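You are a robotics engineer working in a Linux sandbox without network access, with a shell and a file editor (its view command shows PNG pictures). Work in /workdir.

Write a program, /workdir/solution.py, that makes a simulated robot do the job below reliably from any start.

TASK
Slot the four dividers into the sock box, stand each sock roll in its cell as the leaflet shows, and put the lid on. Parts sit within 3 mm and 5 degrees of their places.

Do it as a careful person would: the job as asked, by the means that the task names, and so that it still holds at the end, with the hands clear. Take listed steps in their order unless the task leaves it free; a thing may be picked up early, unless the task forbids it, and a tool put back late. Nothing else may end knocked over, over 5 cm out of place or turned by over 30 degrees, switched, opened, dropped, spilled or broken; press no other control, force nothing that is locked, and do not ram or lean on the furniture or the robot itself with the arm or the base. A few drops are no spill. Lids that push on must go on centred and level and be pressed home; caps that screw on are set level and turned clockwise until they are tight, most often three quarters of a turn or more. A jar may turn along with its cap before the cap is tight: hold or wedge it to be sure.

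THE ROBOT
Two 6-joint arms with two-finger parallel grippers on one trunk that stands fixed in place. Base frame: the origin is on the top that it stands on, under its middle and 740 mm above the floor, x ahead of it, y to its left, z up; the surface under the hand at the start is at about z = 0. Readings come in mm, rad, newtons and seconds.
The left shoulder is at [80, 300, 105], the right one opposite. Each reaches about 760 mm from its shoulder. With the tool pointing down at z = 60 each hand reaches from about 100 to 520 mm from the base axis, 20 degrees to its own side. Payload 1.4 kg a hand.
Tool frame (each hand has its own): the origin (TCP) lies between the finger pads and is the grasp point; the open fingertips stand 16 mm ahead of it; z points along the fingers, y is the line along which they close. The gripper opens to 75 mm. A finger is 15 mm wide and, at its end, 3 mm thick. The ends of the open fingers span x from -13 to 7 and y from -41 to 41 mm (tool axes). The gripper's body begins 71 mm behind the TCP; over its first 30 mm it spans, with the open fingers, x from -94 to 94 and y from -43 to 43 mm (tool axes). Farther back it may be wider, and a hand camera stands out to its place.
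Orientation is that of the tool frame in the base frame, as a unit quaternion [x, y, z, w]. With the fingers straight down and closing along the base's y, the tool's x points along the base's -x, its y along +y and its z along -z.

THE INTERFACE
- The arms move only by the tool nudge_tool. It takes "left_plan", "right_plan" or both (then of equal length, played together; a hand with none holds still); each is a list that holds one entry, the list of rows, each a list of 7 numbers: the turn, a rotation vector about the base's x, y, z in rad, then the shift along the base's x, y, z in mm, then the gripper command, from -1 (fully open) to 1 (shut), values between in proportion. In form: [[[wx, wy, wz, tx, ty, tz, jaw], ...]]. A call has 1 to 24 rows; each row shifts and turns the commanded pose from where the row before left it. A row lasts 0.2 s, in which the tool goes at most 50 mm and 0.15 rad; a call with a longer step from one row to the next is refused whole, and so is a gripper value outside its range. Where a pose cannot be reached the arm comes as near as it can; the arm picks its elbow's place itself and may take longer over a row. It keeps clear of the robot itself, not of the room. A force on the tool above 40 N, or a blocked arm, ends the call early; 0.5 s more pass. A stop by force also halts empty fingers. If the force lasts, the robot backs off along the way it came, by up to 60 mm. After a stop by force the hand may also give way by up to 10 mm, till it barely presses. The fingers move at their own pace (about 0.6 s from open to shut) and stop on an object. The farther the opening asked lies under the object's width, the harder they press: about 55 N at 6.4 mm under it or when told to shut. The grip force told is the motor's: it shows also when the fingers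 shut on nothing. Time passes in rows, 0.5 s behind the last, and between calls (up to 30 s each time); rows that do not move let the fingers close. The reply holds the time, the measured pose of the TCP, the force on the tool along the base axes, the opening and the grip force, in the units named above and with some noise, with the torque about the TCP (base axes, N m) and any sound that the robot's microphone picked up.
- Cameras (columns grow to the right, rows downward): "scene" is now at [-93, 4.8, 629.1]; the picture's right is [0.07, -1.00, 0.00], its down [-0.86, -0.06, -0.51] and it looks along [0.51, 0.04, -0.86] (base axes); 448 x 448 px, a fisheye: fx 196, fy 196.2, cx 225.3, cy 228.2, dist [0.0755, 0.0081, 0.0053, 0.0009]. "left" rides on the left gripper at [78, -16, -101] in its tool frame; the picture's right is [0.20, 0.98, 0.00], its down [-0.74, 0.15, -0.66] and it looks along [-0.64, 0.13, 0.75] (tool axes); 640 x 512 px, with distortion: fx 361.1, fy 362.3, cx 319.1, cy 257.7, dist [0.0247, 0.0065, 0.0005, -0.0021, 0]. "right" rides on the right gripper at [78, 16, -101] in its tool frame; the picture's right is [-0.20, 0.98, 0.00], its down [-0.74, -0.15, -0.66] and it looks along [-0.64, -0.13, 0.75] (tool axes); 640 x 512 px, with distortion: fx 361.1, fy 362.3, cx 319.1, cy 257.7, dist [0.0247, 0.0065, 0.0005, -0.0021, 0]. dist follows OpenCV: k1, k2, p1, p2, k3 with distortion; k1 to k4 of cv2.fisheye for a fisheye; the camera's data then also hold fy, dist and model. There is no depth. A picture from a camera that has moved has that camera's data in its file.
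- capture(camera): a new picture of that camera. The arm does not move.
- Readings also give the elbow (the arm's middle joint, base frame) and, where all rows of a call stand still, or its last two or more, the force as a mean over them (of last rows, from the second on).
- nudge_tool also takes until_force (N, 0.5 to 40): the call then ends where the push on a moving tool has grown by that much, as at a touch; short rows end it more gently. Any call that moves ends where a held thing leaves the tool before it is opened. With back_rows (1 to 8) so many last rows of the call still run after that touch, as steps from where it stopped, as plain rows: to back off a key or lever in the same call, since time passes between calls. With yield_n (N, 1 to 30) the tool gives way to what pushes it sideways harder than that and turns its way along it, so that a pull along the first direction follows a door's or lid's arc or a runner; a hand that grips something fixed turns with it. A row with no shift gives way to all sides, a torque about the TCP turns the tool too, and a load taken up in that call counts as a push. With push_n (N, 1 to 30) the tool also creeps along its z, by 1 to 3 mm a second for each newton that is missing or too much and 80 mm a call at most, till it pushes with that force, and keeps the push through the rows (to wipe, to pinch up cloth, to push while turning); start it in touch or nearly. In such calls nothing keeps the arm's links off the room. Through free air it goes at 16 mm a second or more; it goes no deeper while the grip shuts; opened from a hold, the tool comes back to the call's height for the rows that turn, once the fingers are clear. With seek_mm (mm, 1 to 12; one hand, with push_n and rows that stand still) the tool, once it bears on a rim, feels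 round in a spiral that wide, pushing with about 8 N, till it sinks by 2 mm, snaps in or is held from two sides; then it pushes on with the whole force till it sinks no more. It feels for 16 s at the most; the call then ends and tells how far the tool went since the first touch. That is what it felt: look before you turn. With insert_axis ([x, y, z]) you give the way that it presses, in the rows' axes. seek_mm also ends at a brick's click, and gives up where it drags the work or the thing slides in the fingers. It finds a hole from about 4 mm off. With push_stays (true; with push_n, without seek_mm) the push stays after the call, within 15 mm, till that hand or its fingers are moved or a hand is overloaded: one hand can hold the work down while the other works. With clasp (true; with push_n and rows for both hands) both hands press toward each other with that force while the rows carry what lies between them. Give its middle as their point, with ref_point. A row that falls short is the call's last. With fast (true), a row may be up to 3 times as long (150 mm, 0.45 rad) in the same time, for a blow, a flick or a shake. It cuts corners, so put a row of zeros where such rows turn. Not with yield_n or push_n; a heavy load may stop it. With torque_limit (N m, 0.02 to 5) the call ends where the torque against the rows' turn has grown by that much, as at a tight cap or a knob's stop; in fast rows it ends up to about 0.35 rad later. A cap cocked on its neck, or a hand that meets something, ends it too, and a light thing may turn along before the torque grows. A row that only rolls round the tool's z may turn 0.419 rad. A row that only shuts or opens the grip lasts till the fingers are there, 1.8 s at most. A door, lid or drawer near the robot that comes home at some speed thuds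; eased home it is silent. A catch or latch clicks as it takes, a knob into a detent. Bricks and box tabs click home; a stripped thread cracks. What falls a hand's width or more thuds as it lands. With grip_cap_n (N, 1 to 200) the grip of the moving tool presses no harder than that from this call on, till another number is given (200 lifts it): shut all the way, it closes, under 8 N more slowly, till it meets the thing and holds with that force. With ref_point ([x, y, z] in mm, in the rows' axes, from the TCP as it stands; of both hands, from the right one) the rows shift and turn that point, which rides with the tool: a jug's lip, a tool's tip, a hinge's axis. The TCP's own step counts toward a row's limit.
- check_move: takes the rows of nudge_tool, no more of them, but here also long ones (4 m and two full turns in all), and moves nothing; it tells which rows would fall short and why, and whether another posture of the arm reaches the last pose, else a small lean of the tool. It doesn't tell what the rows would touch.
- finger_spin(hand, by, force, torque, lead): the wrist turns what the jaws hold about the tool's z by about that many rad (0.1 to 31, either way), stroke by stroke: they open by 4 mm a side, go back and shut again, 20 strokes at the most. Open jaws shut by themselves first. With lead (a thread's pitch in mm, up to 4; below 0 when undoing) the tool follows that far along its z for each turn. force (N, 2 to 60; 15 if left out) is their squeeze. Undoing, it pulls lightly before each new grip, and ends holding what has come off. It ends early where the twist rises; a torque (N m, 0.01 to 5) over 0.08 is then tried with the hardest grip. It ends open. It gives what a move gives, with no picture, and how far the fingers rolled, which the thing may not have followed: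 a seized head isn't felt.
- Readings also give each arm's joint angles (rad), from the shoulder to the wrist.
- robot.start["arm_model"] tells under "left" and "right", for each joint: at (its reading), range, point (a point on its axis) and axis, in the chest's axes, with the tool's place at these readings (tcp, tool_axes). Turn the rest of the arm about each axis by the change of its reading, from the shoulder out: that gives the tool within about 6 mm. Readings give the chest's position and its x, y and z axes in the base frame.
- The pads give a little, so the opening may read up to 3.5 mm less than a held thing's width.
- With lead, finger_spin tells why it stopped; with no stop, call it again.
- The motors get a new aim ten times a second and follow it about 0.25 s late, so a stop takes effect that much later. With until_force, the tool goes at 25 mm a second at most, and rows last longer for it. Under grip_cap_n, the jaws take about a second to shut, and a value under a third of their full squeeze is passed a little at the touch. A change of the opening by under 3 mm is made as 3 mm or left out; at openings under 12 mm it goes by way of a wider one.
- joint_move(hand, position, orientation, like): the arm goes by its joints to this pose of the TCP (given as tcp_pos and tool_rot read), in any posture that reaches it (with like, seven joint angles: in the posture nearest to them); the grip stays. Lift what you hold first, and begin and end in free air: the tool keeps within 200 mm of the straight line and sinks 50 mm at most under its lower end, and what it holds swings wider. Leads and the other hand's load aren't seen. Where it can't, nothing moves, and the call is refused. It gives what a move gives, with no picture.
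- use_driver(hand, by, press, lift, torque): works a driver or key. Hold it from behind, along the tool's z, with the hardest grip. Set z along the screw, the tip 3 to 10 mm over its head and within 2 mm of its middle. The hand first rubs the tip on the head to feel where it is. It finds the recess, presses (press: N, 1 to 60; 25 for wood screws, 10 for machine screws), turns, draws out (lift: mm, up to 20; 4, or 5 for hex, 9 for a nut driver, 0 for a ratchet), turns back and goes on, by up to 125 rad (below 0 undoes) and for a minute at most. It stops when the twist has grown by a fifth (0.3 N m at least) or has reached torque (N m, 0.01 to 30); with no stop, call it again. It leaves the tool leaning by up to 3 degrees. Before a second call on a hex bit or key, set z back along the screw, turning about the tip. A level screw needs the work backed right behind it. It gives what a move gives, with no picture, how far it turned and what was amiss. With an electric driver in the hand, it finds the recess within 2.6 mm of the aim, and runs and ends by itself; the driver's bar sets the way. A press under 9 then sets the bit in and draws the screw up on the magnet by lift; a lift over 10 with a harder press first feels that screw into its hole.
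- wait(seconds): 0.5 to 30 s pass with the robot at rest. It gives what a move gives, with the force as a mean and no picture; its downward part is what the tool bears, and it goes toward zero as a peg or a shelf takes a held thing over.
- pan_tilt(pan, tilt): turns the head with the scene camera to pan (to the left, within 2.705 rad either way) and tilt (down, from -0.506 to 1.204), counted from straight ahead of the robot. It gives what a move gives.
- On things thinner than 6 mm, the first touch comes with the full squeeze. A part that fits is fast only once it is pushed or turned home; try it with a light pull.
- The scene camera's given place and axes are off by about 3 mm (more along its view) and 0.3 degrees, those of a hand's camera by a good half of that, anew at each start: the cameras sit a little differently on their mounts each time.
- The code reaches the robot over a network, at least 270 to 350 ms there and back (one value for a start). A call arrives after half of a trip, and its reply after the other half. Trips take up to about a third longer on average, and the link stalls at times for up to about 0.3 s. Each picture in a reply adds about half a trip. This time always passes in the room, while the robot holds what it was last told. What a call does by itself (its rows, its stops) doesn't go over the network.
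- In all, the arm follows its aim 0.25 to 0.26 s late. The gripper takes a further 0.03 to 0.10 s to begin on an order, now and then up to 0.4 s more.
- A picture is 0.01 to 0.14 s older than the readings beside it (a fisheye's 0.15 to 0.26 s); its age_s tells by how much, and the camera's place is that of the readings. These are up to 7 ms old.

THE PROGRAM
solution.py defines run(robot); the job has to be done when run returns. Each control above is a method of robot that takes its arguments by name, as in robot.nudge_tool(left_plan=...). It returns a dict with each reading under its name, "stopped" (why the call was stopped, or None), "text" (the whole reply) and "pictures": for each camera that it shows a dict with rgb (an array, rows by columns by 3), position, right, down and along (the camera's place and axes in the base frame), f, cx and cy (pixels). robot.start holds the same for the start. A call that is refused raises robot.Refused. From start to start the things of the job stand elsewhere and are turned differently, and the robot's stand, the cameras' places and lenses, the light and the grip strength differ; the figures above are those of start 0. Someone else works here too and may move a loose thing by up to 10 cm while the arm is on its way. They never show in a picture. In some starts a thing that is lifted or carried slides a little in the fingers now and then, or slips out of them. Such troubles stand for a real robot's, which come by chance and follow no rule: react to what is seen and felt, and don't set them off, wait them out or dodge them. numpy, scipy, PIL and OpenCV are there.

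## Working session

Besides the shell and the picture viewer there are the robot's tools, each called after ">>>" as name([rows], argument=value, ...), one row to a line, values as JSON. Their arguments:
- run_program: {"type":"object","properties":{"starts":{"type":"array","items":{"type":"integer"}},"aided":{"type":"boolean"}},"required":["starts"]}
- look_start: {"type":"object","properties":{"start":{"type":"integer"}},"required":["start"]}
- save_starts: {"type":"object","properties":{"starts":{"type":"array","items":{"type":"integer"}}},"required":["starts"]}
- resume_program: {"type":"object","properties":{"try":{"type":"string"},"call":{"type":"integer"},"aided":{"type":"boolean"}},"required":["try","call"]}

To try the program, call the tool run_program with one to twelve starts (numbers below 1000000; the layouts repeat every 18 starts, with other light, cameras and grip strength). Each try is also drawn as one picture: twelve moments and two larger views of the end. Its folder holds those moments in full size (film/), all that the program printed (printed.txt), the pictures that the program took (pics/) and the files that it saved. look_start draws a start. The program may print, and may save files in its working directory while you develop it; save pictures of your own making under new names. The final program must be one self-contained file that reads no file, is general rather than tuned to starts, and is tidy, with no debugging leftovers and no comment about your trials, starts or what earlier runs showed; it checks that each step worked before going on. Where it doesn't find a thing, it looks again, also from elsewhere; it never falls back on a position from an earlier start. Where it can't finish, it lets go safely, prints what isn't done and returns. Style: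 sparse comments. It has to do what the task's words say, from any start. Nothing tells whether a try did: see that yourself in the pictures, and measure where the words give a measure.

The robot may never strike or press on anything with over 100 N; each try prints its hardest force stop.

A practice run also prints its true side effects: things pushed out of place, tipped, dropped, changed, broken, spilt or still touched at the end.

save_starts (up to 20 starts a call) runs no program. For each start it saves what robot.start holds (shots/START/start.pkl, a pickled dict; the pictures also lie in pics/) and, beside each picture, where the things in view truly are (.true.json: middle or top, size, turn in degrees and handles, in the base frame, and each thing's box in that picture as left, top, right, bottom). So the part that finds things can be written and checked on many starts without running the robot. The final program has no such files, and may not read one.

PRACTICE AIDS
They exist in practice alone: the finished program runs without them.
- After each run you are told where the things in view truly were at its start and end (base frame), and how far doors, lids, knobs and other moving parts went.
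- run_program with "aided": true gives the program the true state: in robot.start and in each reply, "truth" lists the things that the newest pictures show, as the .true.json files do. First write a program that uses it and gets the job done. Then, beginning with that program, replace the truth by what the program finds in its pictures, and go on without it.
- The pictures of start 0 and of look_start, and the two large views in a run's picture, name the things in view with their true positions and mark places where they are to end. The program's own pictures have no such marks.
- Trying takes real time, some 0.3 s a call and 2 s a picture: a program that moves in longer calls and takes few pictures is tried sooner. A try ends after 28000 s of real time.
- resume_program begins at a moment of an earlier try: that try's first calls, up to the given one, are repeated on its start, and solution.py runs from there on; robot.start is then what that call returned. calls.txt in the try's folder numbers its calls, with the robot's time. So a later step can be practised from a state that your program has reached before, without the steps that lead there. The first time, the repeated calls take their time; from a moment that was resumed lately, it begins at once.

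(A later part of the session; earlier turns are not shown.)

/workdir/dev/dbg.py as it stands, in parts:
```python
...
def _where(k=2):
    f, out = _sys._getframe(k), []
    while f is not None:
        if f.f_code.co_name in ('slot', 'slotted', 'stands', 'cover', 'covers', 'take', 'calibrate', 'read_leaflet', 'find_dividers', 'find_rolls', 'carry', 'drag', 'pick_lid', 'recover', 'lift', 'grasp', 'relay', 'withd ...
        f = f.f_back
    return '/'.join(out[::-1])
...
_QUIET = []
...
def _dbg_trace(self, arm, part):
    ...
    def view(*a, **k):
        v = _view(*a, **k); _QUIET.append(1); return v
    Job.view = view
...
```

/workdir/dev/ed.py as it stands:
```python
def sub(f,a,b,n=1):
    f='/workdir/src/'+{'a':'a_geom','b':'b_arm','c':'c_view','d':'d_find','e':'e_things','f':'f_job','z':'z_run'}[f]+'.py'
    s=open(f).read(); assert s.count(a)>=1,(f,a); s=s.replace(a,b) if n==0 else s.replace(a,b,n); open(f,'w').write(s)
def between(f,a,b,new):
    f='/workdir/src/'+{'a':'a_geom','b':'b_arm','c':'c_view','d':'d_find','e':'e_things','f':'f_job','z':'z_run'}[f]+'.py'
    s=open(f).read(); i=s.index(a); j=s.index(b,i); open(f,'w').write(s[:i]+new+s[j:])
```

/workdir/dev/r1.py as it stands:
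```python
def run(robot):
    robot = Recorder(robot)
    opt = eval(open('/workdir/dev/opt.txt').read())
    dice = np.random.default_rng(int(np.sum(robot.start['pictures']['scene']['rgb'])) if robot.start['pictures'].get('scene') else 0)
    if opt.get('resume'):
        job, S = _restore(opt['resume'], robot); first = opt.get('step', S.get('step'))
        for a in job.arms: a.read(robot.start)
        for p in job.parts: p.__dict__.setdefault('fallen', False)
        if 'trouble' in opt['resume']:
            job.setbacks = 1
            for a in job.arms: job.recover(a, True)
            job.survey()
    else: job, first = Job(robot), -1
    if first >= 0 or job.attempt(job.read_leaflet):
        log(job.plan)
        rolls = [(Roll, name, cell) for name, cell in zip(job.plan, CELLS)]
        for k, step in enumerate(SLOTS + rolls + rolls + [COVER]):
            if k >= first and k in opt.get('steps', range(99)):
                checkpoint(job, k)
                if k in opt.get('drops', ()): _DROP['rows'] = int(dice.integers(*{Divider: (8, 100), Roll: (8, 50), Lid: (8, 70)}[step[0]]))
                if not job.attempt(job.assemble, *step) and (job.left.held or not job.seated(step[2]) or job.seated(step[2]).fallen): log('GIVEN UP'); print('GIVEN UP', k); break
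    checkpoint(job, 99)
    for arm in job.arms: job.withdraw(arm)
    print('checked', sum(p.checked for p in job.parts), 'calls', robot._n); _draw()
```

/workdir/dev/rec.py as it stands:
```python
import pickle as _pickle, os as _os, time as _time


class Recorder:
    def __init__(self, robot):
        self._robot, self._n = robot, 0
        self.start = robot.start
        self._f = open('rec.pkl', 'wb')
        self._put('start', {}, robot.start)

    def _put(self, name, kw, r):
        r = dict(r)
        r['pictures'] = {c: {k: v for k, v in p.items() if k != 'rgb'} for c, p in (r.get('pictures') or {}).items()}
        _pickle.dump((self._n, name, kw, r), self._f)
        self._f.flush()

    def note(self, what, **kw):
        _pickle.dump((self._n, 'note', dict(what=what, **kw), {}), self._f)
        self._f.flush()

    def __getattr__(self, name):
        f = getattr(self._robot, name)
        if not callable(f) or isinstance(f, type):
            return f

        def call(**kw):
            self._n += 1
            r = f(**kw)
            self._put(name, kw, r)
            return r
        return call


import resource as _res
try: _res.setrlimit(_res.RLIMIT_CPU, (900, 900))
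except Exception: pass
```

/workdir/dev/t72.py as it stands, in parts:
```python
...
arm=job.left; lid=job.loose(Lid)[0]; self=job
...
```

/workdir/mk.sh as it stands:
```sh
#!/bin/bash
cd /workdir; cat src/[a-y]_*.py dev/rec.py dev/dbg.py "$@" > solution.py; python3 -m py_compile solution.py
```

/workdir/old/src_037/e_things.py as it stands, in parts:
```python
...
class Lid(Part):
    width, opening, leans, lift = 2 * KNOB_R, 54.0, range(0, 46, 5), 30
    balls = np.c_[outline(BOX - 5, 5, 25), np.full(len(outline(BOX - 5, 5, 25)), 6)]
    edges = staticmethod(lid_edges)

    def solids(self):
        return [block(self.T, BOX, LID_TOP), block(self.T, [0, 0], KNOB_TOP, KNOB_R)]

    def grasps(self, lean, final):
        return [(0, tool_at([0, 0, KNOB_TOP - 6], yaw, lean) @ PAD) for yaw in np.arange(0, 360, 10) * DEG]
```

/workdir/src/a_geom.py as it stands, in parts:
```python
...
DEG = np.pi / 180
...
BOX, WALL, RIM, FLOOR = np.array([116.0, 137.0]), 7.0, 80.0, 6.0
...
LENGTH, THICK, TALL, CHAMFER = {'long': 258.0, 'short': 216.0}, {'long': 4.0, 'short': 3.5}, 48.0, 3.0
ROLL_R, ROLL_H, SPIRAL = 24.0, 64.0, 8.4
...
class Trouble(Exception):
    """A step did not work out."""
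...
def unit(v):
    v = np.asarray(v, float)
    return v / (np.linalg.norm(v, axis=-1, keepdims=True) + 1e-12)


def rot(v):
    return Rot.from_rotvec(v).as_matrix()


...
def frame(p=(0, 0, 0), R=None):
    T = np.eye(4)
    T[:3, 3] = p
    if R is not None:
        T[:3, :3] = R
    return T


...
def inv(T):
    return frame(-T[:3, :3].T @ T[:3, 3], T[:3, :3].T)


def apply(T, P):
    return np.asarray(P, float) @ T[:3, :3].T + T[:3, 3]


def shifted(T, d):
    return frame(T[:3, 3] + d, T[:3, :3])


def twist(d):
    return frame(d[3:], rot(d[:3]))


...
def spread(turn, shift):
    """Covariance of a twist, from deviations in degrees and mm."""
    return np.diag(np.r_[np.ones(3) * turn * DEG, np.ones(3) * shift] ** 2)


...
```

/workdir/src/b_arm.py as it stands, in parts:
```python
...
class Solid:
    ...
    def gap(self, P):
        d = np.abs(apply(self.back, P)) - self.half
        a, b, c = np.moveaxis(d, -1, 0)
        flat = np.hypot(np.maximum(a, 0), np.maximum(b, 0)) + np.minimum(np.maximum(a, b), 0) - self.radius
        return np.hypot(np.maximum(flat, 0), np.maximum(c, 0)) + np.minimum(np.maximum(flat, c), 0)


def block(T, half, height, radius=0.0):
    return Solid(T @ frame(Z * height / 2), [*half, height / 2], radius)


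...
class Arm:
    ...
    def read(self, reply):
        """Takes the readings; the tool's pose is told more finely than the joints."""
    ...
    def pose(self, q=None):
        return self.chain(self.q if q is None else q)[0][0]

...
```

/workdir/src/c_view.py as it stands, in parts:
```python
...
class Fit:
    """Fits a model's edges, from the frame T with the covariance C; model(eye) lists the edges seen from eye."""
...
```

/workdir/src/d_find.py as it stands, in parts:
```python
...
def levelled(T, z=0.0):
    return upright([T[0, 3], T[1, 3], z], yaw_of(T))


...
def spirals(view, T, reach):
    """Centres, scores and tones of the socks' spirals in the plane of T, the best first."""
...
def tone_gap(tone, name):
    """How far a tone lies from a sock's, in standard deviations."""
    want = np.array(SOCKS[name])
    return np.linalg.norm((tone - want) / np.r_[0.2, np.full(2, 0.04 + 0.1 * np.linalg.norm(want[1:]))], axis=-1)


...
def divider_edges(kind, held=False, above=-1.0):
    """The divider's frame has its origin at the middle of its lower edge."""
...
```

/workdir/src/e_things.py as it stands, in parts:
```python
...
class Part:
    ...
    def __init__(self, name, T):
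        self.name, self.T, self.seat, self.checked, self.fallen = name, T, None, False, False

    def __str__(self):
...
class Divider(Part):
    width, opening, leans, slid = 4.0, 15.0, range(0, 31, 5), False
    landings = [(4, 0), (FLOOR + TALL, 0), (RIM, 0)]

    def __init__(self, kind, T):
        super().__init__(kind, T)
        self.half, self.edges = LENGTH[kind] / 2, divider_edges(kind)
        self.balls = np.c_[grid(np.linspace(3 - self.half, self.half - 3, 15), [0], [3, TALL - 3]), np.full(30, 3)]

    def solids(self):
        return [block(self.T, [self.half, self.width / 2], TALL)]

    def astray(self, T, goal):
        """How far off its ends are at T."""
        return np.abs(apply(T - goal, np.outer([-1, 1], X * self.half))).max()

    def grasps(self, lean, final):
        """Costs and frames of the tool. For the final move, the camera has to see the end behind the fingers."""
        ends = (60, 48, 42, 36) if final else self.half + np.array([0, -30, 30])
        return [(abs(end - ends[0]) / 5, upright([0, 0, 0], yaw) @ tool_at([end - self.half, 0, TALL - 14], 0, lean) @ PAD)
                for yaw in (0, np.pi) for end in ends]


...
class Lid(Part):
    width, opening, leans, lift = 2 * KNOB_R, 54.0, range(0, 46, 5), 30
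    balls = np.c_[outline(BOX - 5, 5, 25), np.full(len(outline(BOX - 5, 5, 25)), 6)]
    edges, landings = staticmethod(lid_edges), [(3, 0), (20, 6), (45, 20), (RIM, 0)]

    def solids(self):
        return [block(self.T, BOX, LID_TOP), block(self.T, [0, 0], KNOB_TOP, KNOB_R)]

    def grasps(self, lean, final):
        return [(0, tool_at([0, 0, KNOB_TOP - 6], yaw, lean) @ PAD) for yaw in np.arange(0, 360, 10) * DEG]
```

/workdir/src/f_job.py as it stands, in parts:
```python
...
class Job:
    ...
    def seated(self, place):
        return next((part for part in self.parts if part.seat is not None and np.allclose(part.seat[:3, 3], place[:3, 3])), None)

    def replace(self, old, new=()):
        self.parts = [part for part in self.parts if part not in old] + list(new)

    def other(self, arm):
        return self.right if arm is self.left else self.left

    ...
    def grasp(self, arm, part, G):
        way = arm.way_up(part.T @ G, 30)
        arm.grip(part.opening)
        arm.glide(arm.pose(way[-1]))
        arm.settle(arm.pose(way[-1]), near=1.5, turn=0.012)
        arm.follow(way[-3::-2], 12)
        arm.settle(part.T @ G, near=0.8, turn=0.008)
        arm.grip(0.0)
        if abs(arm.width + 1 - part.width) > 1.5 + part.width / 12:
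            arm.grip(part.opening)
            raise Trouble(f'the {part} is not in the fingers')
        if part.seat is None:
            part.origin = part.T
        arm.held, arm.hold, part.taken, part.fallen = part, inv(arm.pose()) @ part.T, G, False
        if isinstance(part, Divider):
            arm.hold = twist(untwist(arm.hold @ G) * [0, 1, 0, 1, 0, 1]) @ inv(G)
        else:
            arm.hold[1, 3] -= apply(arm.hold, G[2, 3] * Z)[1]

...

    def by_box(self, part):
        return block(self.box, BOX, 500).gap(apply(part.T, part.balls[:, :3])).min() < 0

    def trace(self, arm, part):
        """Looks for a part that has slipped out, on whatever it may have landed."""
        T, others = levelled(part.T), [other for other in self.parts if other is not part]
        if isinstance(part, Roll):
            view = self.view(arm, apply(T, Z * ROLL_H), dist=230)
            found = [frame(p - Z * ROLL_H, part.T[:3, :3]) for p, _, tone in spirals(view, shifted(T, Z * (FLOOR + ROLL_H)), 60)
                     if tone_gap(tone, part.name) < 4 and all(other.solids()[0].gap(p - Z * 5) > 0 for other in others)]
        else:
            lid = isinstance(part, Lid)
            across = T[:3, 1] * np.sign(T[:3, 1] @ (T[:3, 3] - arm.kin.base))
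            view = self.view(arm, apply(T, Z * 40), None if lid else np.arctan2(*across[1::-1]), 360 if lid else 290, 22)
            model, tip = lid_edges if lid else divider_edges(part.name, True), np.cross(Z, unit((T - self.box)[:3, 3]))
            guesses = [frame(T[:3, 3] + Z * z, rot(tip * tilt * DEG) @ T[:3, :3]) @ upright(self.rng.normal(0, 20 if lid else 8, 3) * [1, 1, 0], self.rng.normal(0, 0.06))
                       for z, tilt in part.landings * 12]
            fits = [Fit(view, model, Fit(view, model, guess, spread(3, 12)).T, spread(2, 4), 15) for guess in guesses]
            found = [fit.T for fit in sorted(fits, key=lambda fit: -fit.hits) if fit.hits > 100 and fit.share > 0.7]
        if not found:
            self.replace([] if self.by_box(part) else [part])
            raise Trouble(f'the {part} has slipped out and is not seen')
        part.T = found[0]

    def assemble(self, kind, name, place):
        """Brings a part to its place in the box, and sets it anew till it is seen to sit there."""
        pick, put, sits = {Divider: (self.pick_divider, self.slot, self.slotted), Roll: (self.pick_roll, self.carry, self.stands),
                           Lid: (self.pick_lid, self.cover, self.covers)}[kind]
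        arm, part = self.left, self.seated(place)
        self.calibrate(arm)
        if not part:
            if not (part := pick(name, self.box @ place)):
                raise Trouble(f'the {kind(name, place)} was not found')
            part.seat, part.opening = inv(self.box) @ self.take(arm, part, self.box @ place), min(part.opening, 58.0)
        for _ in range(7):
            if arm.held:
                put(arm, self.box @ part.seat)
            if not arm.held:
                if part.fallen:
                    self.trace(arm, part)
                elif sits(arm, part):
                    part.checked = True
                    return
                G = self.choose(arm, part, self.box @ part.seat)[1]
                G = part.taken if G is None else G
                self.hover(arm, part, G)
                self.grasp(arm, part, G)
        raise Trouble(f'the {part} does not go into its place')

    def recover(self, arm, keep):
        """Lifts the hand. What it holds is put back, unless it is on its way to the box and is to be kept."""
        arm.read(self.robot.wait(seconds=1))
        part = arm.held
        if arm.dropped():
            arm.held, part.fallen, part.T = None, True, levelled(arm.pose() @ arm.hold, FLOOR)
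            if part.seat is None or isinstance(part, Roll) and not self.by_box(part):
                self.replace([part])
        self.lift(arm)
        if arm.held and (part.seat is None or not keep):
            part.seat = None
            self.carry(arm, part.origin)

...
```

```bash
cd /workdir && python3 - <<'E'
exec(open('dev/ed.py').read())
between('f','    def by_box(self, part):','    def assemble(self, kind','''    def by_box(self, part):
        return block(self.box, BOX, RIM).gap(apply(part.T, part.balls[:, :3])).min() < 0

    def landings(self, arm, part):
        """Frames in which two views show a lid or a divider below the place where it slipped out, the best first."""
        T, lid, fits = part.fallen, isinstance(part, Lid), []
        out = T[:3, 3] - arm.kin.base
        yaw = np.arctan2(*(out if lid else T[:3, 1] * (T[:3, 1] @ out))[1::-1])
        near, far = (self.view(arm, apply(T, Z * 45), yaw + turn * DEG, dist, 22) for turn, dist in ((-30, 290 + 60 * lid), (30, 320 + 60 * lid)))
        model, tip = lid_edges if lid else divider_edges(part.name, True), np.cross(Z, unit((T - self.box)[:3, 3]))
        for z, tilt in part.landings * 15:
            guess = frame(T[:3, 3] + Z * z, rot(tip * tilt * DEG) @ T[:3, :3]) @ twist(self.rng.normal(0, [0, 0, 0.07, part.drift, part.drift, 0]))
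            first = Fit(near, model, guess, spread([2, 3, 3], [part.drift, part.drift, 4]))
            first = Fit(near, model, first.T, spread(1, 3), 10)
            second = Fit(far, model, first.T, first.C + spread(0.5, 2), 12)
            if min(first.share, second.share) > 0.6:
                fits.append((first.hits + second.hits, second.T))
        return [T for hits, T in sorted(fits, key=lambda fit: -fit[0]) if hits > 200]

    def trace(self, arm, part):
        """Finds a part that has slipped out. One that isn't seen is searched for afresh, unless it may lie in the box."""
        if isinstance(part, Roll):
            T = shifted(part.fallen, Z * (FLOOR + ROLL_H))
            found = [frame(p - Z * ROLL_H, T[:3, :3]) for p, _, tone in spirals(self.view(arm, T[:3, 3], dist=230), T, 60) if tone_gap(tone, part.name) < 4]
        else:
            found = self.landings(arm, part)
        for T in found:
            if all(np.linalg.norm((other.T - T)[:3, 3]) > 15 for other in self.parts if other is not part and other.width == part.width):
                part.T = T
                return
        if not self.by_box(part):
            self.replace([part])
        raise Trouble(f'the {part} has slipped out and is not seen')

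''')
sub('f',"                if part.fallen:\n","                if part.fallen is not None:\n")
sub('f',"inv(arm.pose()) @ part.T, G, False","inv(arm.pose()) @ part.T, G, None")
sub('f',"arm.held, part.fallen, part.T = None, True, levelled(arm.pose() @ arm.hold, FLOOR)","arm.held, part.T = None, levelled(arm.pose() @ arm.hold)\n            part.fallen = part.T")
sub('e',"None, False, False\n","None, False, None\n")
sub('e',"    landings = [(4, 0), (FLOOR + TALL, 0), (RIM, 0)]","    landings, drift = [(4, 0), (30, 0), (FLOOR + TALL, 0), (RIM, 0)], 7")
sub('e',"    edges, landings = staticmethod(lid_edges), [(3, 0), (20, 6), (45, 20), (RIM, 0)]","    edges = staticmethod(lid_edges)\n    landings, drift = [(3, 0), (20, 6), (45, 20), (RIM, 0), (RIM, 4)], 22")
s=open('dev/r1.py').read()
s=s.replace("job.seated(step[2]).fallen)","job.seated(step[2]).fallen is not None)").replace("setdefault('fallen', False)","setdefault('fallen', None)").replace("Lid: (8, 70)","Lid: (8, 36)").replace("Roll: (8, 50)","Roll: (8, 45)")
open('dev/r1.py','w').write(s)
s=open('dev/dbg.py').read()
s=s.replace("'rescue', 'trace')","'rescue', 'trace', 'landings')")
s=s.replace("        v = _view(*a, **k); _QUIET.append(1); return v","        _QUIET.clear(); v = _view(*a, **k); _QUIET.append(1); return v")
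open('dev/dbg.py','w').write(s)
E
echo "{'drops':[0,1,2,3,4,5,6,7,8,9,10,11,12,22]}" > dev/opt.txt; sed -i 's/Divider: (8, 100)/Divider: (55, 110)/' dev/r1.py; ./mk.sh dev/r1.py
```

```text
(no output)
```

>>> run_program(starts=[125,126,127,128,129,130], aided=true)

```text
start 125: the program ran to its end; ended at 693 s after 311 calls; force stops 1, the hardest at 42 N; side effects: none; picture: runs/042_start125/film.png
truly, at the start (base frame, mm): long divider middle [262.0, 580.0, 32.0], turned -90.0 degrees; short divider middle [194.0, 590.0, 32.0], turned -90.0 degrees; long divider middle [327.0, 594.0, 24.0], turned -91.0 degrees; short divider middle [228.0, 590.0, 32.0], turned -90.0 degrees; black sock roll middle [296.0, -39.0, 32.0], turned -79.0 degrees; grey sock roll middle [218.0, -90.0, 32.0], turned 119.0 degrees; white sock roll middle [502.0, 199.0, 32.0], turned -99.0 degrees; blue sock roll middle [370.0, -199.0, 32.0], turned -148.0 degrees; green sock roll middle [493.0, -82.0, 32.0], turned -79.0 degrees; teal sock roll middle [267.0, 93.0, 32.0], turned 153.0 degrees; red sock roll middle [385.0, 24.0, 32.0], turned -103.0 degrees; yellow sock roll middle [145.0, 239.0, 32.0], turned 23.0 degrees; pink sock roll middle [80.0, 97.0, 32.0], turned -115.0 degrees; sock box lid middle [490.0, 688.0, 18.0], turned -83.0 degrees; sock box middle [325.0, 280.0, 40.0], turned -90.0 degrees; leaflet middle [667.0, 194.0, 133.0], turned -92.0 degrees
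truly, at the end (base frame, mm): long divider middle [364.0, 279.0, 30.0], turned -90.0 degrees; short divider middle [327.0, 254.0, 62.0], turned 165.0 degrees; long divider middle [289.0, 280.0, 30.0], turned -90.0 degrees; short divider middle [228.0, 590.0, 32.0], turned -90.0 degrees; black sock roll middle [296.0, -39.0, 32.0], turned -79.0 degrees; grey sock roll middle [218.0, -90.0, 32.0], turned 119.0 degrees; white sock roll middle [502.0, 199.0, 32.0], turned -99.0 degrees; blue sock roll middle [370.0, -199.0, 32.0], turned -148.0 degrees; green sock roll middle [493.0, -82.0, 32.0], turned -79.0 degrees; teal sock roll middle [267.0, 93.0, 32.0], turned 153.0 degrees; red sock roll middle [385.0, 24.0, 32.0], turned -103.0 degrees; yellow sock roll middle [145.0, 239.0, 32.0], turned 23.0 degrees; pink sock roll middle [80.0, 97.0, 32.0], turned -115.0 degrees; sock box lid middle [490.0, 688.0, 18.0], turned -83.0 degrees
Setback: forced drop
Setback: left arm stopped: stopped in row 4 (left hand): the force on the tool passed its limit at 42 N (the readings are from after the stop); the commanded pose is now the measured one
Setback: forced drop
Setback: forced drop
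Setback: left arm stopped: stopped in row 4 (left hand): the held thing left the tool; the commanded pose is now the measured one
Setback: the short divider has slipped out and is not seen
Setback: the short divider has slipped out and is not seen
Setback: the short divider has slipped out and is not seen
Setback: the short divider has slipped out and is not seen
GIVEN UP 2
checked 2 calls 311

start 126: the program ran to its end; ended at 869 s after 402 calls; force stops 0; side effects: none; picture: runs/042_start126/film.png
truly, at the start (base frame, mm): long divider middle [343.0, 561.0, 24.0], turned -97.0 degrees; short divider middle [194.0, 590.0, 32.0], turned -90.0 degrees; long divider middle [308.0, 587.0, 32.0], turned -90.0 degrees; short divider middle [228.0, 590.0, 32.0], turned -90.0 degrees; black sock roll middle [381.0, -106.0, 32.0], turned 164.0 degrees; grey sock roll middle [108.0, -95.0, 32.0], turned -12.0 degrees; white sock roll middle [511.0, 271.0, 32.0], turned 48.0 degrees; blue sock roll middle [340.0, 82.0, 32.0], turned 107.0 degrees; green sock roll middle [481.0, 101.0, 32.0], turned -173.0 degrees; teal sock roll middle [128.0, 141.0, 32.0], turned 153.0 degrees; red sock roll middle [331.0, -13.0, 32.0], turned 38.0 degrees; yellow sock roll middle [529.0, -90.0, 32.0], turned 135.0 degrees; pink sock roll middle [442.0, -182.0, 32.0], turned -91.0 degrees; sock box lid middle [552.0, 682.0, 18.0], turned -12.0 degrees; sock box middle [325.0, 280.0, 40.0], turned -90.0 degrees; leaflet middle [670.0, 206.0, 133.0], turned -92.0 degrees
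truly, at the end (base frame, mm): long divider middle [343.0, 355.0, 30.0], turned -92.0 degrees; short divider middle [320.0, 141.0, 2.0], turned 161.0 degrees; long divider middle [417.0, 352.0, 30.0], turned 88.0 degrees; short divider middle [379.0, 310.0, 30.0], turned 178.0 degrees; black sock roll middle [381.0, -106.0, 32.0], turned 164.0 degrees; grey sock roll middle [108.0, -95.0, 32.0], turned -12.0 degrees; white sock roll middle [517.0, 273.0, 32.0], turned 43.0 degrees; blue sock roll middle [340.0, 81.0, 32.0], turned 106.0 degrees; green sock roll middle [481.0, 101.0, 32.0], turned -173.0 degrees; teal sock roll middle [128.0, 141.0, 32.0], turned 153.0 degrees; red sock roll middle [331.0, -13.0, 32.0], turned 38.0 degrees; yellow sock roll middle [529.0, -90.0, 32.0], turned 135.0 degrees; pink sock roll middle [442.0, -182.0, 32.0], turned -91.0 degrees; sock box lid middle [552.0, 682.0, 18.0], turned -12.0 degrees
Setback: forced drop
Setback: forced drop
Setback: forced drop
Setback: the box is not where it was
Setback: left arm stopped: stopped in row 12 (left hand): the held thing left the tool; the commanded pose is now the measured one
Setback: the short divider has slipped out and is not seen
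Setback: the short divider was not found
Setback: the short divider was not found
Setback: the short divider was not found
Setback: the short divider was not found
Setback: the short divider was not found
Setback: the short divider was not found
GIVEN UP 3
checked 3 calls 402

start 127: the program ran to its end; ended at 761 s after 313 calls; force stops 5, the hardest at 46 N; side effects: none; picture: runs/042_start127/film.png
truly, at the start (base frame, mm): long divider middle [324.0, 433.0, 24.0], turned -89.0 degrees; short divider middle [194.0, 390.0, 32.0], turned -90.0 degrees; long divider middle [296.0, 390.0, 32.0], turned -90.0 degrees; short divider middle [228.0, 390.0, 32.0], turned -90.0 degrees; black sock roll middle [116.0, -93.0, 32.0], turned 47.0 degrees; grey sock roll middle [119.0, 73.0, 32.0], turned 40.0 degrees; white sock roll middle [563.0, -268.0, 32.0], turned 83.0 degrees; blue sock roll middle [194.0, -439.0, 32.0], turned -82.0 degrees; green sock roll middle [276.0, -404.0, 32.0], turned 30.0 degrees; teal sock roll middle [507.0, 100.0, 32.0], turned 170.0 degrees; red sock roll middle [455.0, -216.0, 32.0], turned -162.0 degrees; yellow sock roll middle [357.0, -210.0, 32.0], turned 72.0 degrees; pink sock roll middle [349.0, -117.0, 32.0], turned -59.0 degrees; sock box lid middle [481.0, 429.0, 18.0], turned -91.0 degrees; sock box middle [325.0, 80.0, 40.0], turned -90.0 degrees; leaflet middle [678.0, 22.0, 133.0], turned -90.0 degrees
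truly, at the end (base frame, mm): long divider middle [287.0, 81.0, 30.0], turned 90.0 degrees; short divider middle [192.0, 390.0, 32.0], turned -90.0 degrees; long divider middle [361.0, 81.0, 30.0], turned 90.0 degrees; short divider middle [204.0, 390.0, 31.0], turned -90.0 degrees; black sock roll middle [116.0, -93.0, 32.0], turned 47.0 degrees; grey sock roll middle [119.0, 73.0, 32.0], turned 40.0 degrees; white sock roll middle [563.0, -268.0, 32.0], turned 83.0 degrees; blue sock roll middle [194.0, -439.0, 32.0], turned -82.0 degrees; green sock roll middle [276.0, -404.0, 32.0], turned 30.0 degrees; teal sock roll middle [507.0, 100.0, 32.0], turned 170.0 degrees; red sock roll middle [455.0, -216.0, 32.0], turned -162.0 degrees; yellow sock roll middle [357.0, -210.0, 32.0], turned 72.0 degrees; pink sock roll middle [349.0, -117.0, 32.0], turned -59.0 degrees; sock box lid middle [481.0, 429.0, 18.0], turned -91.0 degrees
Setback: forced drop
Setback: forced drop
Setback: forced drop
Setback: no free way for the left arm
Setback: no free way for the left arm
Setback: left arm stopped: stopped in row 9 (left hand): the force on the tool passed its limit at 45 N (the readings are from after the stop); the commanded pose is now the measured one
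Setback: left arm stopped: stopped in row 10 (left hand): the force on the tool passed its limit at 45 N (the readings are from after the stop); the commanded pose is now the measured one
Setback: left arm stopped: stopped in row 10 (left hand): the force on the tool passed its limit at 46 N (the readings are from after the stop); the commanded pose is now the measured one
GIVEN UP 2
checked 2 calls 313

start 128: the program ran to its end; ended at 1771 s after 839 calls; force stops 0; side effects: none; picture: runs/042_start128/film.png
truly, at the start (base frame, mm): long divider middle [329.0, 642.0, 24.0], turned -87.0 degrees; short divider middle [194.0, 590.0, 32.0], turned -90.0 degrees; long divider middle [296.0, 590.0, 32.0], turned -90.0 degrees; short divider middle [228.0, 590.0, 32.0], turned -90.0 degrees; black sock roll middle [126.0, 54.0, 32.0], turned 146.0 degrees; grey sock roll middle [48.0, -146.0, 32.0], turned 95.0 degrees; white sock roll middle [360.0, 61.0, 32.0], turned 29.0 degrees; blue sock roll middle [440.0, -52.0, 32.0], turned -151.0 degrees; green sock roll middle [454.0, 94.0, 32.0], turned 84.0 degrees; teal sock roll middle [488.0, 24.0, 32.0], turned -102.0 degrees; red sock roll middle [283.0, -167.0, 32.0], turned 86.0 degrees; yellow sock roll middle [114.0, 172.0, 32.0], turned -163.0 degrees; pink sock roll middle [452.0, -188.0, 32.0], turned 161.0 degrees; sock box lid middle [498.0, 611.0, 18.0], turned 85.0 degrees; sock box middle [325.0, 280.0, 40.0], turned -90.0 degrees; leaflet middle [665.0, 238.0, 133.0], turned -90.0 degrees
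truly, at the end (base frame, mm): long divider middle [289.0, 280.0, 30.0], turned -90.0 degrees; short divider middle [325.0, 236.0, 30.0], turned -180.0 degrees; long divider middle [362.0, 280.0, 30.0], turned 90.0 degrees; short divider middle [325.0, 324.0, 30.0], turned 180.0 degrees; black sock roll middle [399.0, 368.0, 38.0], turned -124.0 degrees; grey sock roll middle [400.0, 282.0, 38.0], turned -175.0 degrees; white sock roll middle [400.0, 192.0, 38.0], turned 19.0 degrees; blue sock roll middle [327.0, 369.0, 38.0], turned -63.0 degrees; green sock roll middle [325.0, 281.0, 38.0], turned 115.0 degrees; teal sock roll middle [324.0, 191.0, 38.0], turned -118.0 degrees; red sock roll middle [251.0, 368.0, 38.0], turned 161.0 degrees; yellow sock roll middle [114.0, 171.0, 32.0], turned -164.0 degrees; pink sock roll middle [452.0, -188.0, 32.0], turned 161.0 degrees; sock box lid middle [498.0, 611.0, 18.0], turned 85.0 degrees
Setback: forced drop
Setback: forced drop
Setback: forced drop
Setback: forced drop
Setback: forced drop
Setback: forced drop
Setback: the white roll is not where it was
Setback: forced drop
Setback: forced drop
Setback: forced drop
Setback: forced drop
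Setback: forced drop
Setback: forced drop
Setback: the yellow roll has slipped out and is not seen
Setback: the yellow roll has slipped out and is not seen
Setback: the yellow roll has slipped out and is not seen
Setback: the yellow roll has slipped out and is not seen
Setback: the yellow roll has slipped out and is not seen
GIVEN UP 11
checked 11 calls 839

start 129: the program ran to its end; ended at 478 s after 223 calls; force stops 0; side effects: none; picture: runs/042_start129/film.png
truly, at the start (base frame, mm): long divider middle [169.0, 473.0, 24.0], turned -90.0 degrees; short divider middle [194.0, 490.0, 32.0], turned -90.0 degrees; long divider middle [347.0, 468.0, 24.0], turned -99.0 degrees; short divider middle [228.0, 490.0, 32.0], turned -90.0 degrees; black sock roll middle [142.0, -233.0, 32.0], turned 60.0 degrees; grey sock roll middle [340.0, -40.0, 32.0], turned -101.0 degrees; white sock roll middle [313.0, -194.0, 32.0], turned 42.0 degrees; blue sock roll middle [100.0, -55.0, 32.0], turned 4.0 degrees; green sock roll middle [467.0, -193.0, 32.0], turned 29.0 degrees; teal sock roll middle [432.0, -93.0, 32.0], turned 108.0 degrees; red sock roll middle [275.0, -359.0, 32.0], turned -62.0 degrees; yellow sock roll middle [143.0, 26.0, 32.0], turned -142.0 degrees; pink sock roll middle [249.0, -66.0, 32.0], turned 58.0 degrees; sock box lid middle [568.0, 528.0, 18.0], turned -112.0 degrees; sock box middle [325.0, 180.0, 40.0], turned -90.0 degrees; leaflet middle [659.0, 101.0, 133.0], turned -89.0 degrees
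truly, at the end (base frame, mm): long divider middle [151.0, 471.0, 2.0], turned -90.0 degrees; short divider middle [192.0, 490.0, 32.0], turned -90.0 degrees; long divider middle [376.0, 215.0, 24.0], turned 126.0 degrees; short divider middle [226.0, 490.0, 32.0], turned -90.0 degrees; black sock roll middle [142.0, -233.0, 32.0], turned 60.0 degrees; grey sock roll middle [340.0, -40.0, 32.0], turned -101.0 degrees; white sock roll middle [313.0, -194.0, 32.0], turned 42.0 degrees; blue sock roll middle [62.0, -41.0, 32.0], turned -30.0 degrees; green sock roll middle [467.0, -193.0, 32.0], turned 29.0 degrees; teal sock roll middle [432.0, -93.0, 32.0], turned 108.0 degrees; red sock roll middle [275.0, -359.0, 32.0], turned -62.0 degrees; yellow sock roll middle [143.0, 26.0, 32.0], turned -142.0 degrees; pink sock roll middle [249.0, -66.0, 32.0], turned 58.0 degrees; sock box lid middle [568.0, 528.0, 18.0], turned -112.0 degrees; leaflet middle [659.0, 101.0, 133.0], turned -89.0 degrees
Setback: forced drop
Setback: the box is not where it was
Setback: the box is not where it was
Setback: the box is not where it was
Setback: the box is not where it was
Setback: the box is not where it was
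GIVEN UP 0
checked 0 calls 223

start 130: the program ran to its end; ended at 713 s after 320 calls; force stops 0; side effects: none; picture: runs/042_start130/film.png
truly, at the start (base frame, mm): long divider middle [351.0, 619.0, 24.0], turned -94.0 degrees; short divider middle [194.0, 590.0, 32.0], turned -90.0 degrees; long divider middle [316.0, 610.0, 24.0], turned -88.0 degrees; short divider middle [228.0, 590.0, 32.0], turned -90.0 degrees; black sock roll middle [95.0, -62.0, 32.0], turned 21.0 degrees; grey sock roll middle [527.0, -201.0, 32.0], turned 95.0 degrees; white sock roll middle [313.0, -228.0, 32.0], turned 100.0 degrees; blue sock roll middle [132.0, 126.0, 32.0], turned -169.0 degrees; green sock roll middle [363.0, 11.0, 32.0], turned 179.0 degrees; teal sock roll middle [526.0, -89.0, 32.0], turned 45.0 degrees; red sock roll middle [494.0, 232.0, 32.0], turned -177.0 degrees; yellow sock roll middle [199.0, -17.0, 32.0], turned -94.0 degrees; pink sock roll middle [290.0, 53.0, 32.0], turned -39.0 degrees; sock box lid middle [550.0, 676.0, 18.0], turned -71.0 degrees; sock box middle [325.0, 280.0, 40.0], turned -90.0 degrees; leaflet middle [654.0, 217.0, 133.0], turned -88.0 degrees
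truly, at the end (base frame, mm): long divider middle [357.0, 280.0, 39.0], turned -91.0 degrees; short divider middle [321.0, 270.0, 76.0], turned 179.0 degrees; long divider middle [283.0, 281.0, 52.0], turned -91.0 degrees; short divider middle [228.0, 590.0, 32.0], turned -90.0 degrees; black sock roll middle [95.0, -62.0, 32.0], turned 21.0 degrees; grey sock roll middle [527.0, -201.0, 32.0], turned 95.0 degrees; white sock roll middle [313.0, -228.0, 32.0], turned 100.0 degrees; blue sock roll middle [132.0, 126.0, 32.0], turned -169.0 degrees; green sock roll middle [363.0, 11.0, 32.0], turned 179.0 degrees; teal sock roll middle [526.0, -89.0, 32.0], turned 45.0 degrees; red sock roll middle [494.0, 232.0, 32.0], turned -177.0 degrees; yellow sock roll middle [199.0, -17.0, 32.0], turned -94.0 degrees; pink sock roll middle [290.0, 53.0, 32.0], turned -39.0 degrees; sock box lid middle [550.0, 676.0, 18.0], turned -71.0 degrees
Setback: left arm stopped: stopped in row 6 (left hand): the held thing left the tool; the commanded pose is now the measured one
Setback: forced drop
Setback: forced drop
Setback: forced drop
Setback: left arm stopped: stopped in row 5 (left hand): the held thing left the tool; the commanded pose is now the measured one
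Setback: the short divider has slipped out and is not seen
Setback: the short divider has slipped out and is not seen
Setback: the short divider has slipped out and is not seen
Setback: the short divider has slipped out and is not seen
GIVEN UP 2
checked 2 calls 320
```

```bash
cd /workdir; for s in 125 126 127 128 129 130; do echo "== $s"; grep -h "DROP\|TRACE\|TROUBLE" runs/042_start$s/log.txt | grep -v "forced drop" | awk '!s[substr($0,index($0,"Trouble"),45)]++ || !/TROUBLE/' | head -${N:-9} | sed 's/; the commanded.*one.)//; s/(the readings.*stop)//; s/attempt:[0-9]*.//; s/divider //; s/cpu.*//; s/left arm stopped: stopped in//' | cut -c1-200; done; grep "DROP\|TRACE" runs/042_start128/log.txt | tail -n +9 | cut -c1-150 | head -14
```

```text
== 125
DROP 47 long slot:1369 w 0.0 step 1 [363.8 286.3  57.7]
TRACE 59 long from [363.8 286.3   0. ] 90 to [356.  289.2  37.7] yaw 89.1 tilt 3.2 true [([362.0, 280.0, 30.0], -90.0, 0), ([327.0, 594.0, 24.0], -91.0, 0)] 
TROUBLE 67 Trouble(' row 4 (left hand): the force on the tool passed its limit at 42 N  assemble:1558/grasp:1231/settle:407/follow:370/send:347
TRACE 80 long from [357.2 288.7  13.7] 89 to [369.5 289.1  24.4] yaw 89.1 tilt 1.7 true [([362.0, 281.0, 30.0], -90.0, 0), ([327.0, 594.0, 24.0], -91.0, 0)] 
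DROP 169 long slot:1364 w 0.0 step 2 [291.1 287.1  68.8]
TRACE 180 long from [291.1 287.1   0. ] 87 to [289.  289.3  31.4] yaw 80.8 tilt 1.3 true [([364.0, 279.0, 30.0], -90.0, 0), ([288.0, 282.0, 30.0], -99.0, 0)] 
DROP 258 short slot:1361 w 2.6 step 0 [328.  241.3  79.4]
TRACE 274 short from [365.2 322.9   0. ] 4 to [365.2 322.9  24. ] yaw 3.8 tilt 0.0 true [([327.0, 254.0, 62.0], 165.0, 87), ([228.0, 590.0, 32.0], -90.0, 0)] 
TROUBLE 274 Trouble('the short has slipped out and is not seen') assemble:1551/trace:1534
== 126
DROP 44 long slot:1367 w 0.0 step 0 [369.9 282.6  67. ]
TRACE 56 long from [369.8 282.6   0. ] -90 to [373.  283.5  27.4] yaw -90.7 tilt 0.6 true [([343.0, 561.0, 24.0], -97.0, 0), ([362.0, 280.0, 30.0], 90.0, 0)] 
DROP 140 long slot:1369 w 0.0 step 0 [295.2 281.   61.1]
TRACE 152 long from [295.1 281.    0. ] 90 to [296.9 282.   30.7] yaw 90.0 tilt 4.5 true [([289.0, 279.0, 30.0], -90.0, 0), ([363.0, 279.0, 30.0], 90.0, 0)] 
DROP 238 short slot:1364 w 2.8 step 3 [334.1 235.7  71. ]
TROUBLE 253 Trouble('the box is not where it was') assemble:1548/slot:1356/in_hand:1268/look:1098
TROUBLE 269 Trouble(' row 12 (left hand): the held thing left the tool assemble:1548/slot:1352/show_end:1341/travel:1027/travel:449/follow:370/send:347
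TRACE 281 short from [359.2 176.2   0. ] -13 to [359.2 176.2  24. ] yaw -13.0 tilt 0.0 true [([320.0, 141.0, 2.0], 161.0, 90), ([228.0, 590.0, 32.0], -90.0, 0)] 
TROUBLE 281 Trouble('the short has slipped out and is not seen') assemble:1551/trace:1534
== 127
DROP 46 long slot:1369 w 0.0 step 0 [360.7  79.7  58.9]
TRACE 58 long from [360.5  79.7   0. ] -90 to [359.9  85.2  31.1] yaw -89.3 tilt 0.8 true [([324.0, 433.0, 24.0], -89.0, 0), ([362.0, 79.0, 30.0], 90.0, 0)] 
DROP 143 long slot:1361 w 0.0 step 0 [286.5  80.2  74.9]
TRACE 154 long from [286.4  80.2   0. ] -75 to [287.9  80.9  29.4] yaw -74.2 tilt 0.5 true [([288.0, 81.0, 30.0], 105.0, 0), ([362.0, 79.0, 30.0], 90.0, 0)] 
DROP 241 short slot:1369 w 0.0 step 0 [325.   36.8  34.9]
TRACE 253 short from [325.   36.8   0. ] 0 to [322.6  37.9  32.7] yaw -0.1 tilt 0.9 true [([194.0, 390.0, 32.0], -90.0, 0), ([325.0, 36.0, 30.0], 180.0, 2)] 
TROUBLE 283 Trouble('no free way for the left arm') assemble:1548/slot:1355/travel:1027/travel:449/search:475
TROUBLE 293 Trouble(' row 9 (left hand): the force on the tool passed its limit at 45 N  recover:1573/carry:1281/follow:370/send:347
TROUBLE 297 Trouble(' row 10 (left hand): the force on the tool passed its limit at 45 N  recover:1573/carry:1281/follow:370/send:347
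== 128
DROP 46 long slot:1361 w 0.0 step 3 [364.1 279.7  80.8]
TRACE 57 long from [364.  279.7   0. ] -75 to [362.1 271.8  34.3] yaw -74.8 tilt 1.3 true [([329.0, 642.0, 24.0], -87.0, 0), ([362.0, 279.0, 30.0], 105.0, 0)] 
DROP 146 long slot:1369 w 0.0 step 1 [289.  278.4  61.4]
TRACE 158 long from [288.9 278.4   0. ] 90 to [292.4 281.6  26.5] yaw 90.7 tilt 1.1 true [([288.0, 280.0, 30.0], -90.0, 0), ([362.0, 281.0, 30.0], 90.0, 0)] 
DROP 240 short slot:1364 w 0.0 step 3 [326.2 234.8  69.5]
TRACE 252 short from [326.3 234.8   0. ] -3 to [326.5 234.5  53.9] yaw -2.1 tilt 2.6 true [([325.0, 235.0, 53.0], 178.0, 2), ([228.0, 590.0, 32.0], -90.0, 0)] 
DROP 327 short slot:1369 w 0.0 step 1 [326.9 324.   38.3]
TRACE 339 short from [326.8 324.    0. ] 0 to [325.5 321.6  32.9] yaw 0.4 tilt 1.2 true [([326.0, 237.0, 30.0], 180.0, 0), ([325.0, 325.0, 30.0], -180.0, 0)] 
DROP 435 black roll carry:1281 w 46.5 step 1 [401.7 365.3  11.5]
== 129
DROP 48 long slot:1369 w 3.0 step 0 [363.2 183.8  56.5]
TROUBLE 64 Trouble('the box is not where it was') assemble:1548/slot:1356/in_hand:1268/look:1098
== 130
TROUBLE 36 Trouble(' row 6 (left hand): the held thing left the tool assemble:1548/slot:1350/lift:1260/rise:424/follow:370/send:347
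TRACE 46 long from [355.2 624.2   0. ] 86 to [358.3 625.5  24.2] yaw 85.7 tilt 1.1 true [([354.0, 619.0, 24.0], -94.0, 0), ([316.0, 610.0, 24.0], -88.0, 0)] 
DROP 67 long slot:1364 w 0.0 step 3 [363.4 285.6  70.6]
TRACE 78 long from [363.5 285.6   0. ] 88 to [354.9 286.6  39.4] yaw 84.2 tilt 3.1 true [([361.0, 281.0, 30.0], -98.0, 0), ([316.0, 610.0, 24.0], -88.0, 0)] 
DROP 168 long slot:1369 w 0.0 step 1 [289.5 285.8  61.4]
TRACE 180 long from [289.6 285.7   0. ] 90 to [294.3 286.6  26.7] yaw 90.0 tilt 5.5 true [([362.0, 279.0, 30.0], -90.0, 0), ([288.0, 281.0, 30.0], -90.0, 0)] 
DROP 262 short slot:1367 w 2.8 step 8 [325.9 244.   48.3]
TROUBLE 271 Trouble(' row 5 (left hand): the held thing left the tool survey:1033/park:1023/travel:449/follow:370/send:347
TRACE 283 short from [367.3 348.1   0. ] 6 to [367.3 348.1  24. ] yaw 6.2 tilt 0.0 true [([321.0, 270.0, 76.0], 179.0, 39), ([228.0, 590.0, 32.0], -90.0, 0)] 
DROP 435 black roll carry:1281 w 46.5 step 1 [401.7 365.3  11.5]
DROP 494 grey roll carry:1278 w 0.0 step 0 [401.6 279.3  94.7]
TRACE 503 grey roll from [401.6 279.3   0. ] 90 to [399.6 281.1  38. ] yaw 90.0 tilt 0.0 true [([399.0, 283.0, 38.0], -175.0, 0)] cpu 0.3
DROP 552 white roll carry:1281 w 0.0 step 15 [401.5 190.   64.6]
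TRACE 561 white roll from [401.4 190.    0. ] -15 to [399.5 192.7  38. ] yaw -15.1 tilt 0.0 true [([399.0, 193.0, 38.0], 19.0, 0)] cpu 0.2
DROP 597 blue roll carry:1278 w 0.0 step 9 [328.3 367.   96.7]
TRACE 605 blue roll from [328.2 367.5   0. ] 90 to [330.5 362.   38. ] yaw 90.0 tilt 0.0 true [([329.0, 363.0, 38.0], -63.0, 0)] cpu 0.3
DROP 646 green roll carry:1282 w 47.1 step 2 [326.7 278.6   5.5]
DROP 688 teal roll carry:1282 w 46.8 step 0 [328.4 192.2   6.1]
DROP 731 red roll carry:1281 w 46.3 step 0 [250.3 364.8   9.7]
DROP 790 yellow roll carry:1278 w 0.0 step 29 [192.5 202.6  94.8]
TRACE 799 yellow roll from [192.5 202.5   0. ] 15 to [192.5 202.5  32. ] yaw 15.1 tilt 0.0 true [([114.0, 171.0, 32.0], -164.0, 0)] cpu 0.3
TRACE 808 yellow roll from [192.5 202.5   0. ] 15 to [192.5 202.5  32. ] yaw 15.1 tilt 0.0 true [([114.0, 171.0, 32.0], -164.0, 0)] cpu 0.3
TRACE 817 yellow roll from [192.5 202.5   0. ] 15 to [192.5 202.5  32. ] yaw 15.1 tilt 0.0 true [([114.0, 171.0, 32.0], -164.0, 0)] cpu 0.3
```

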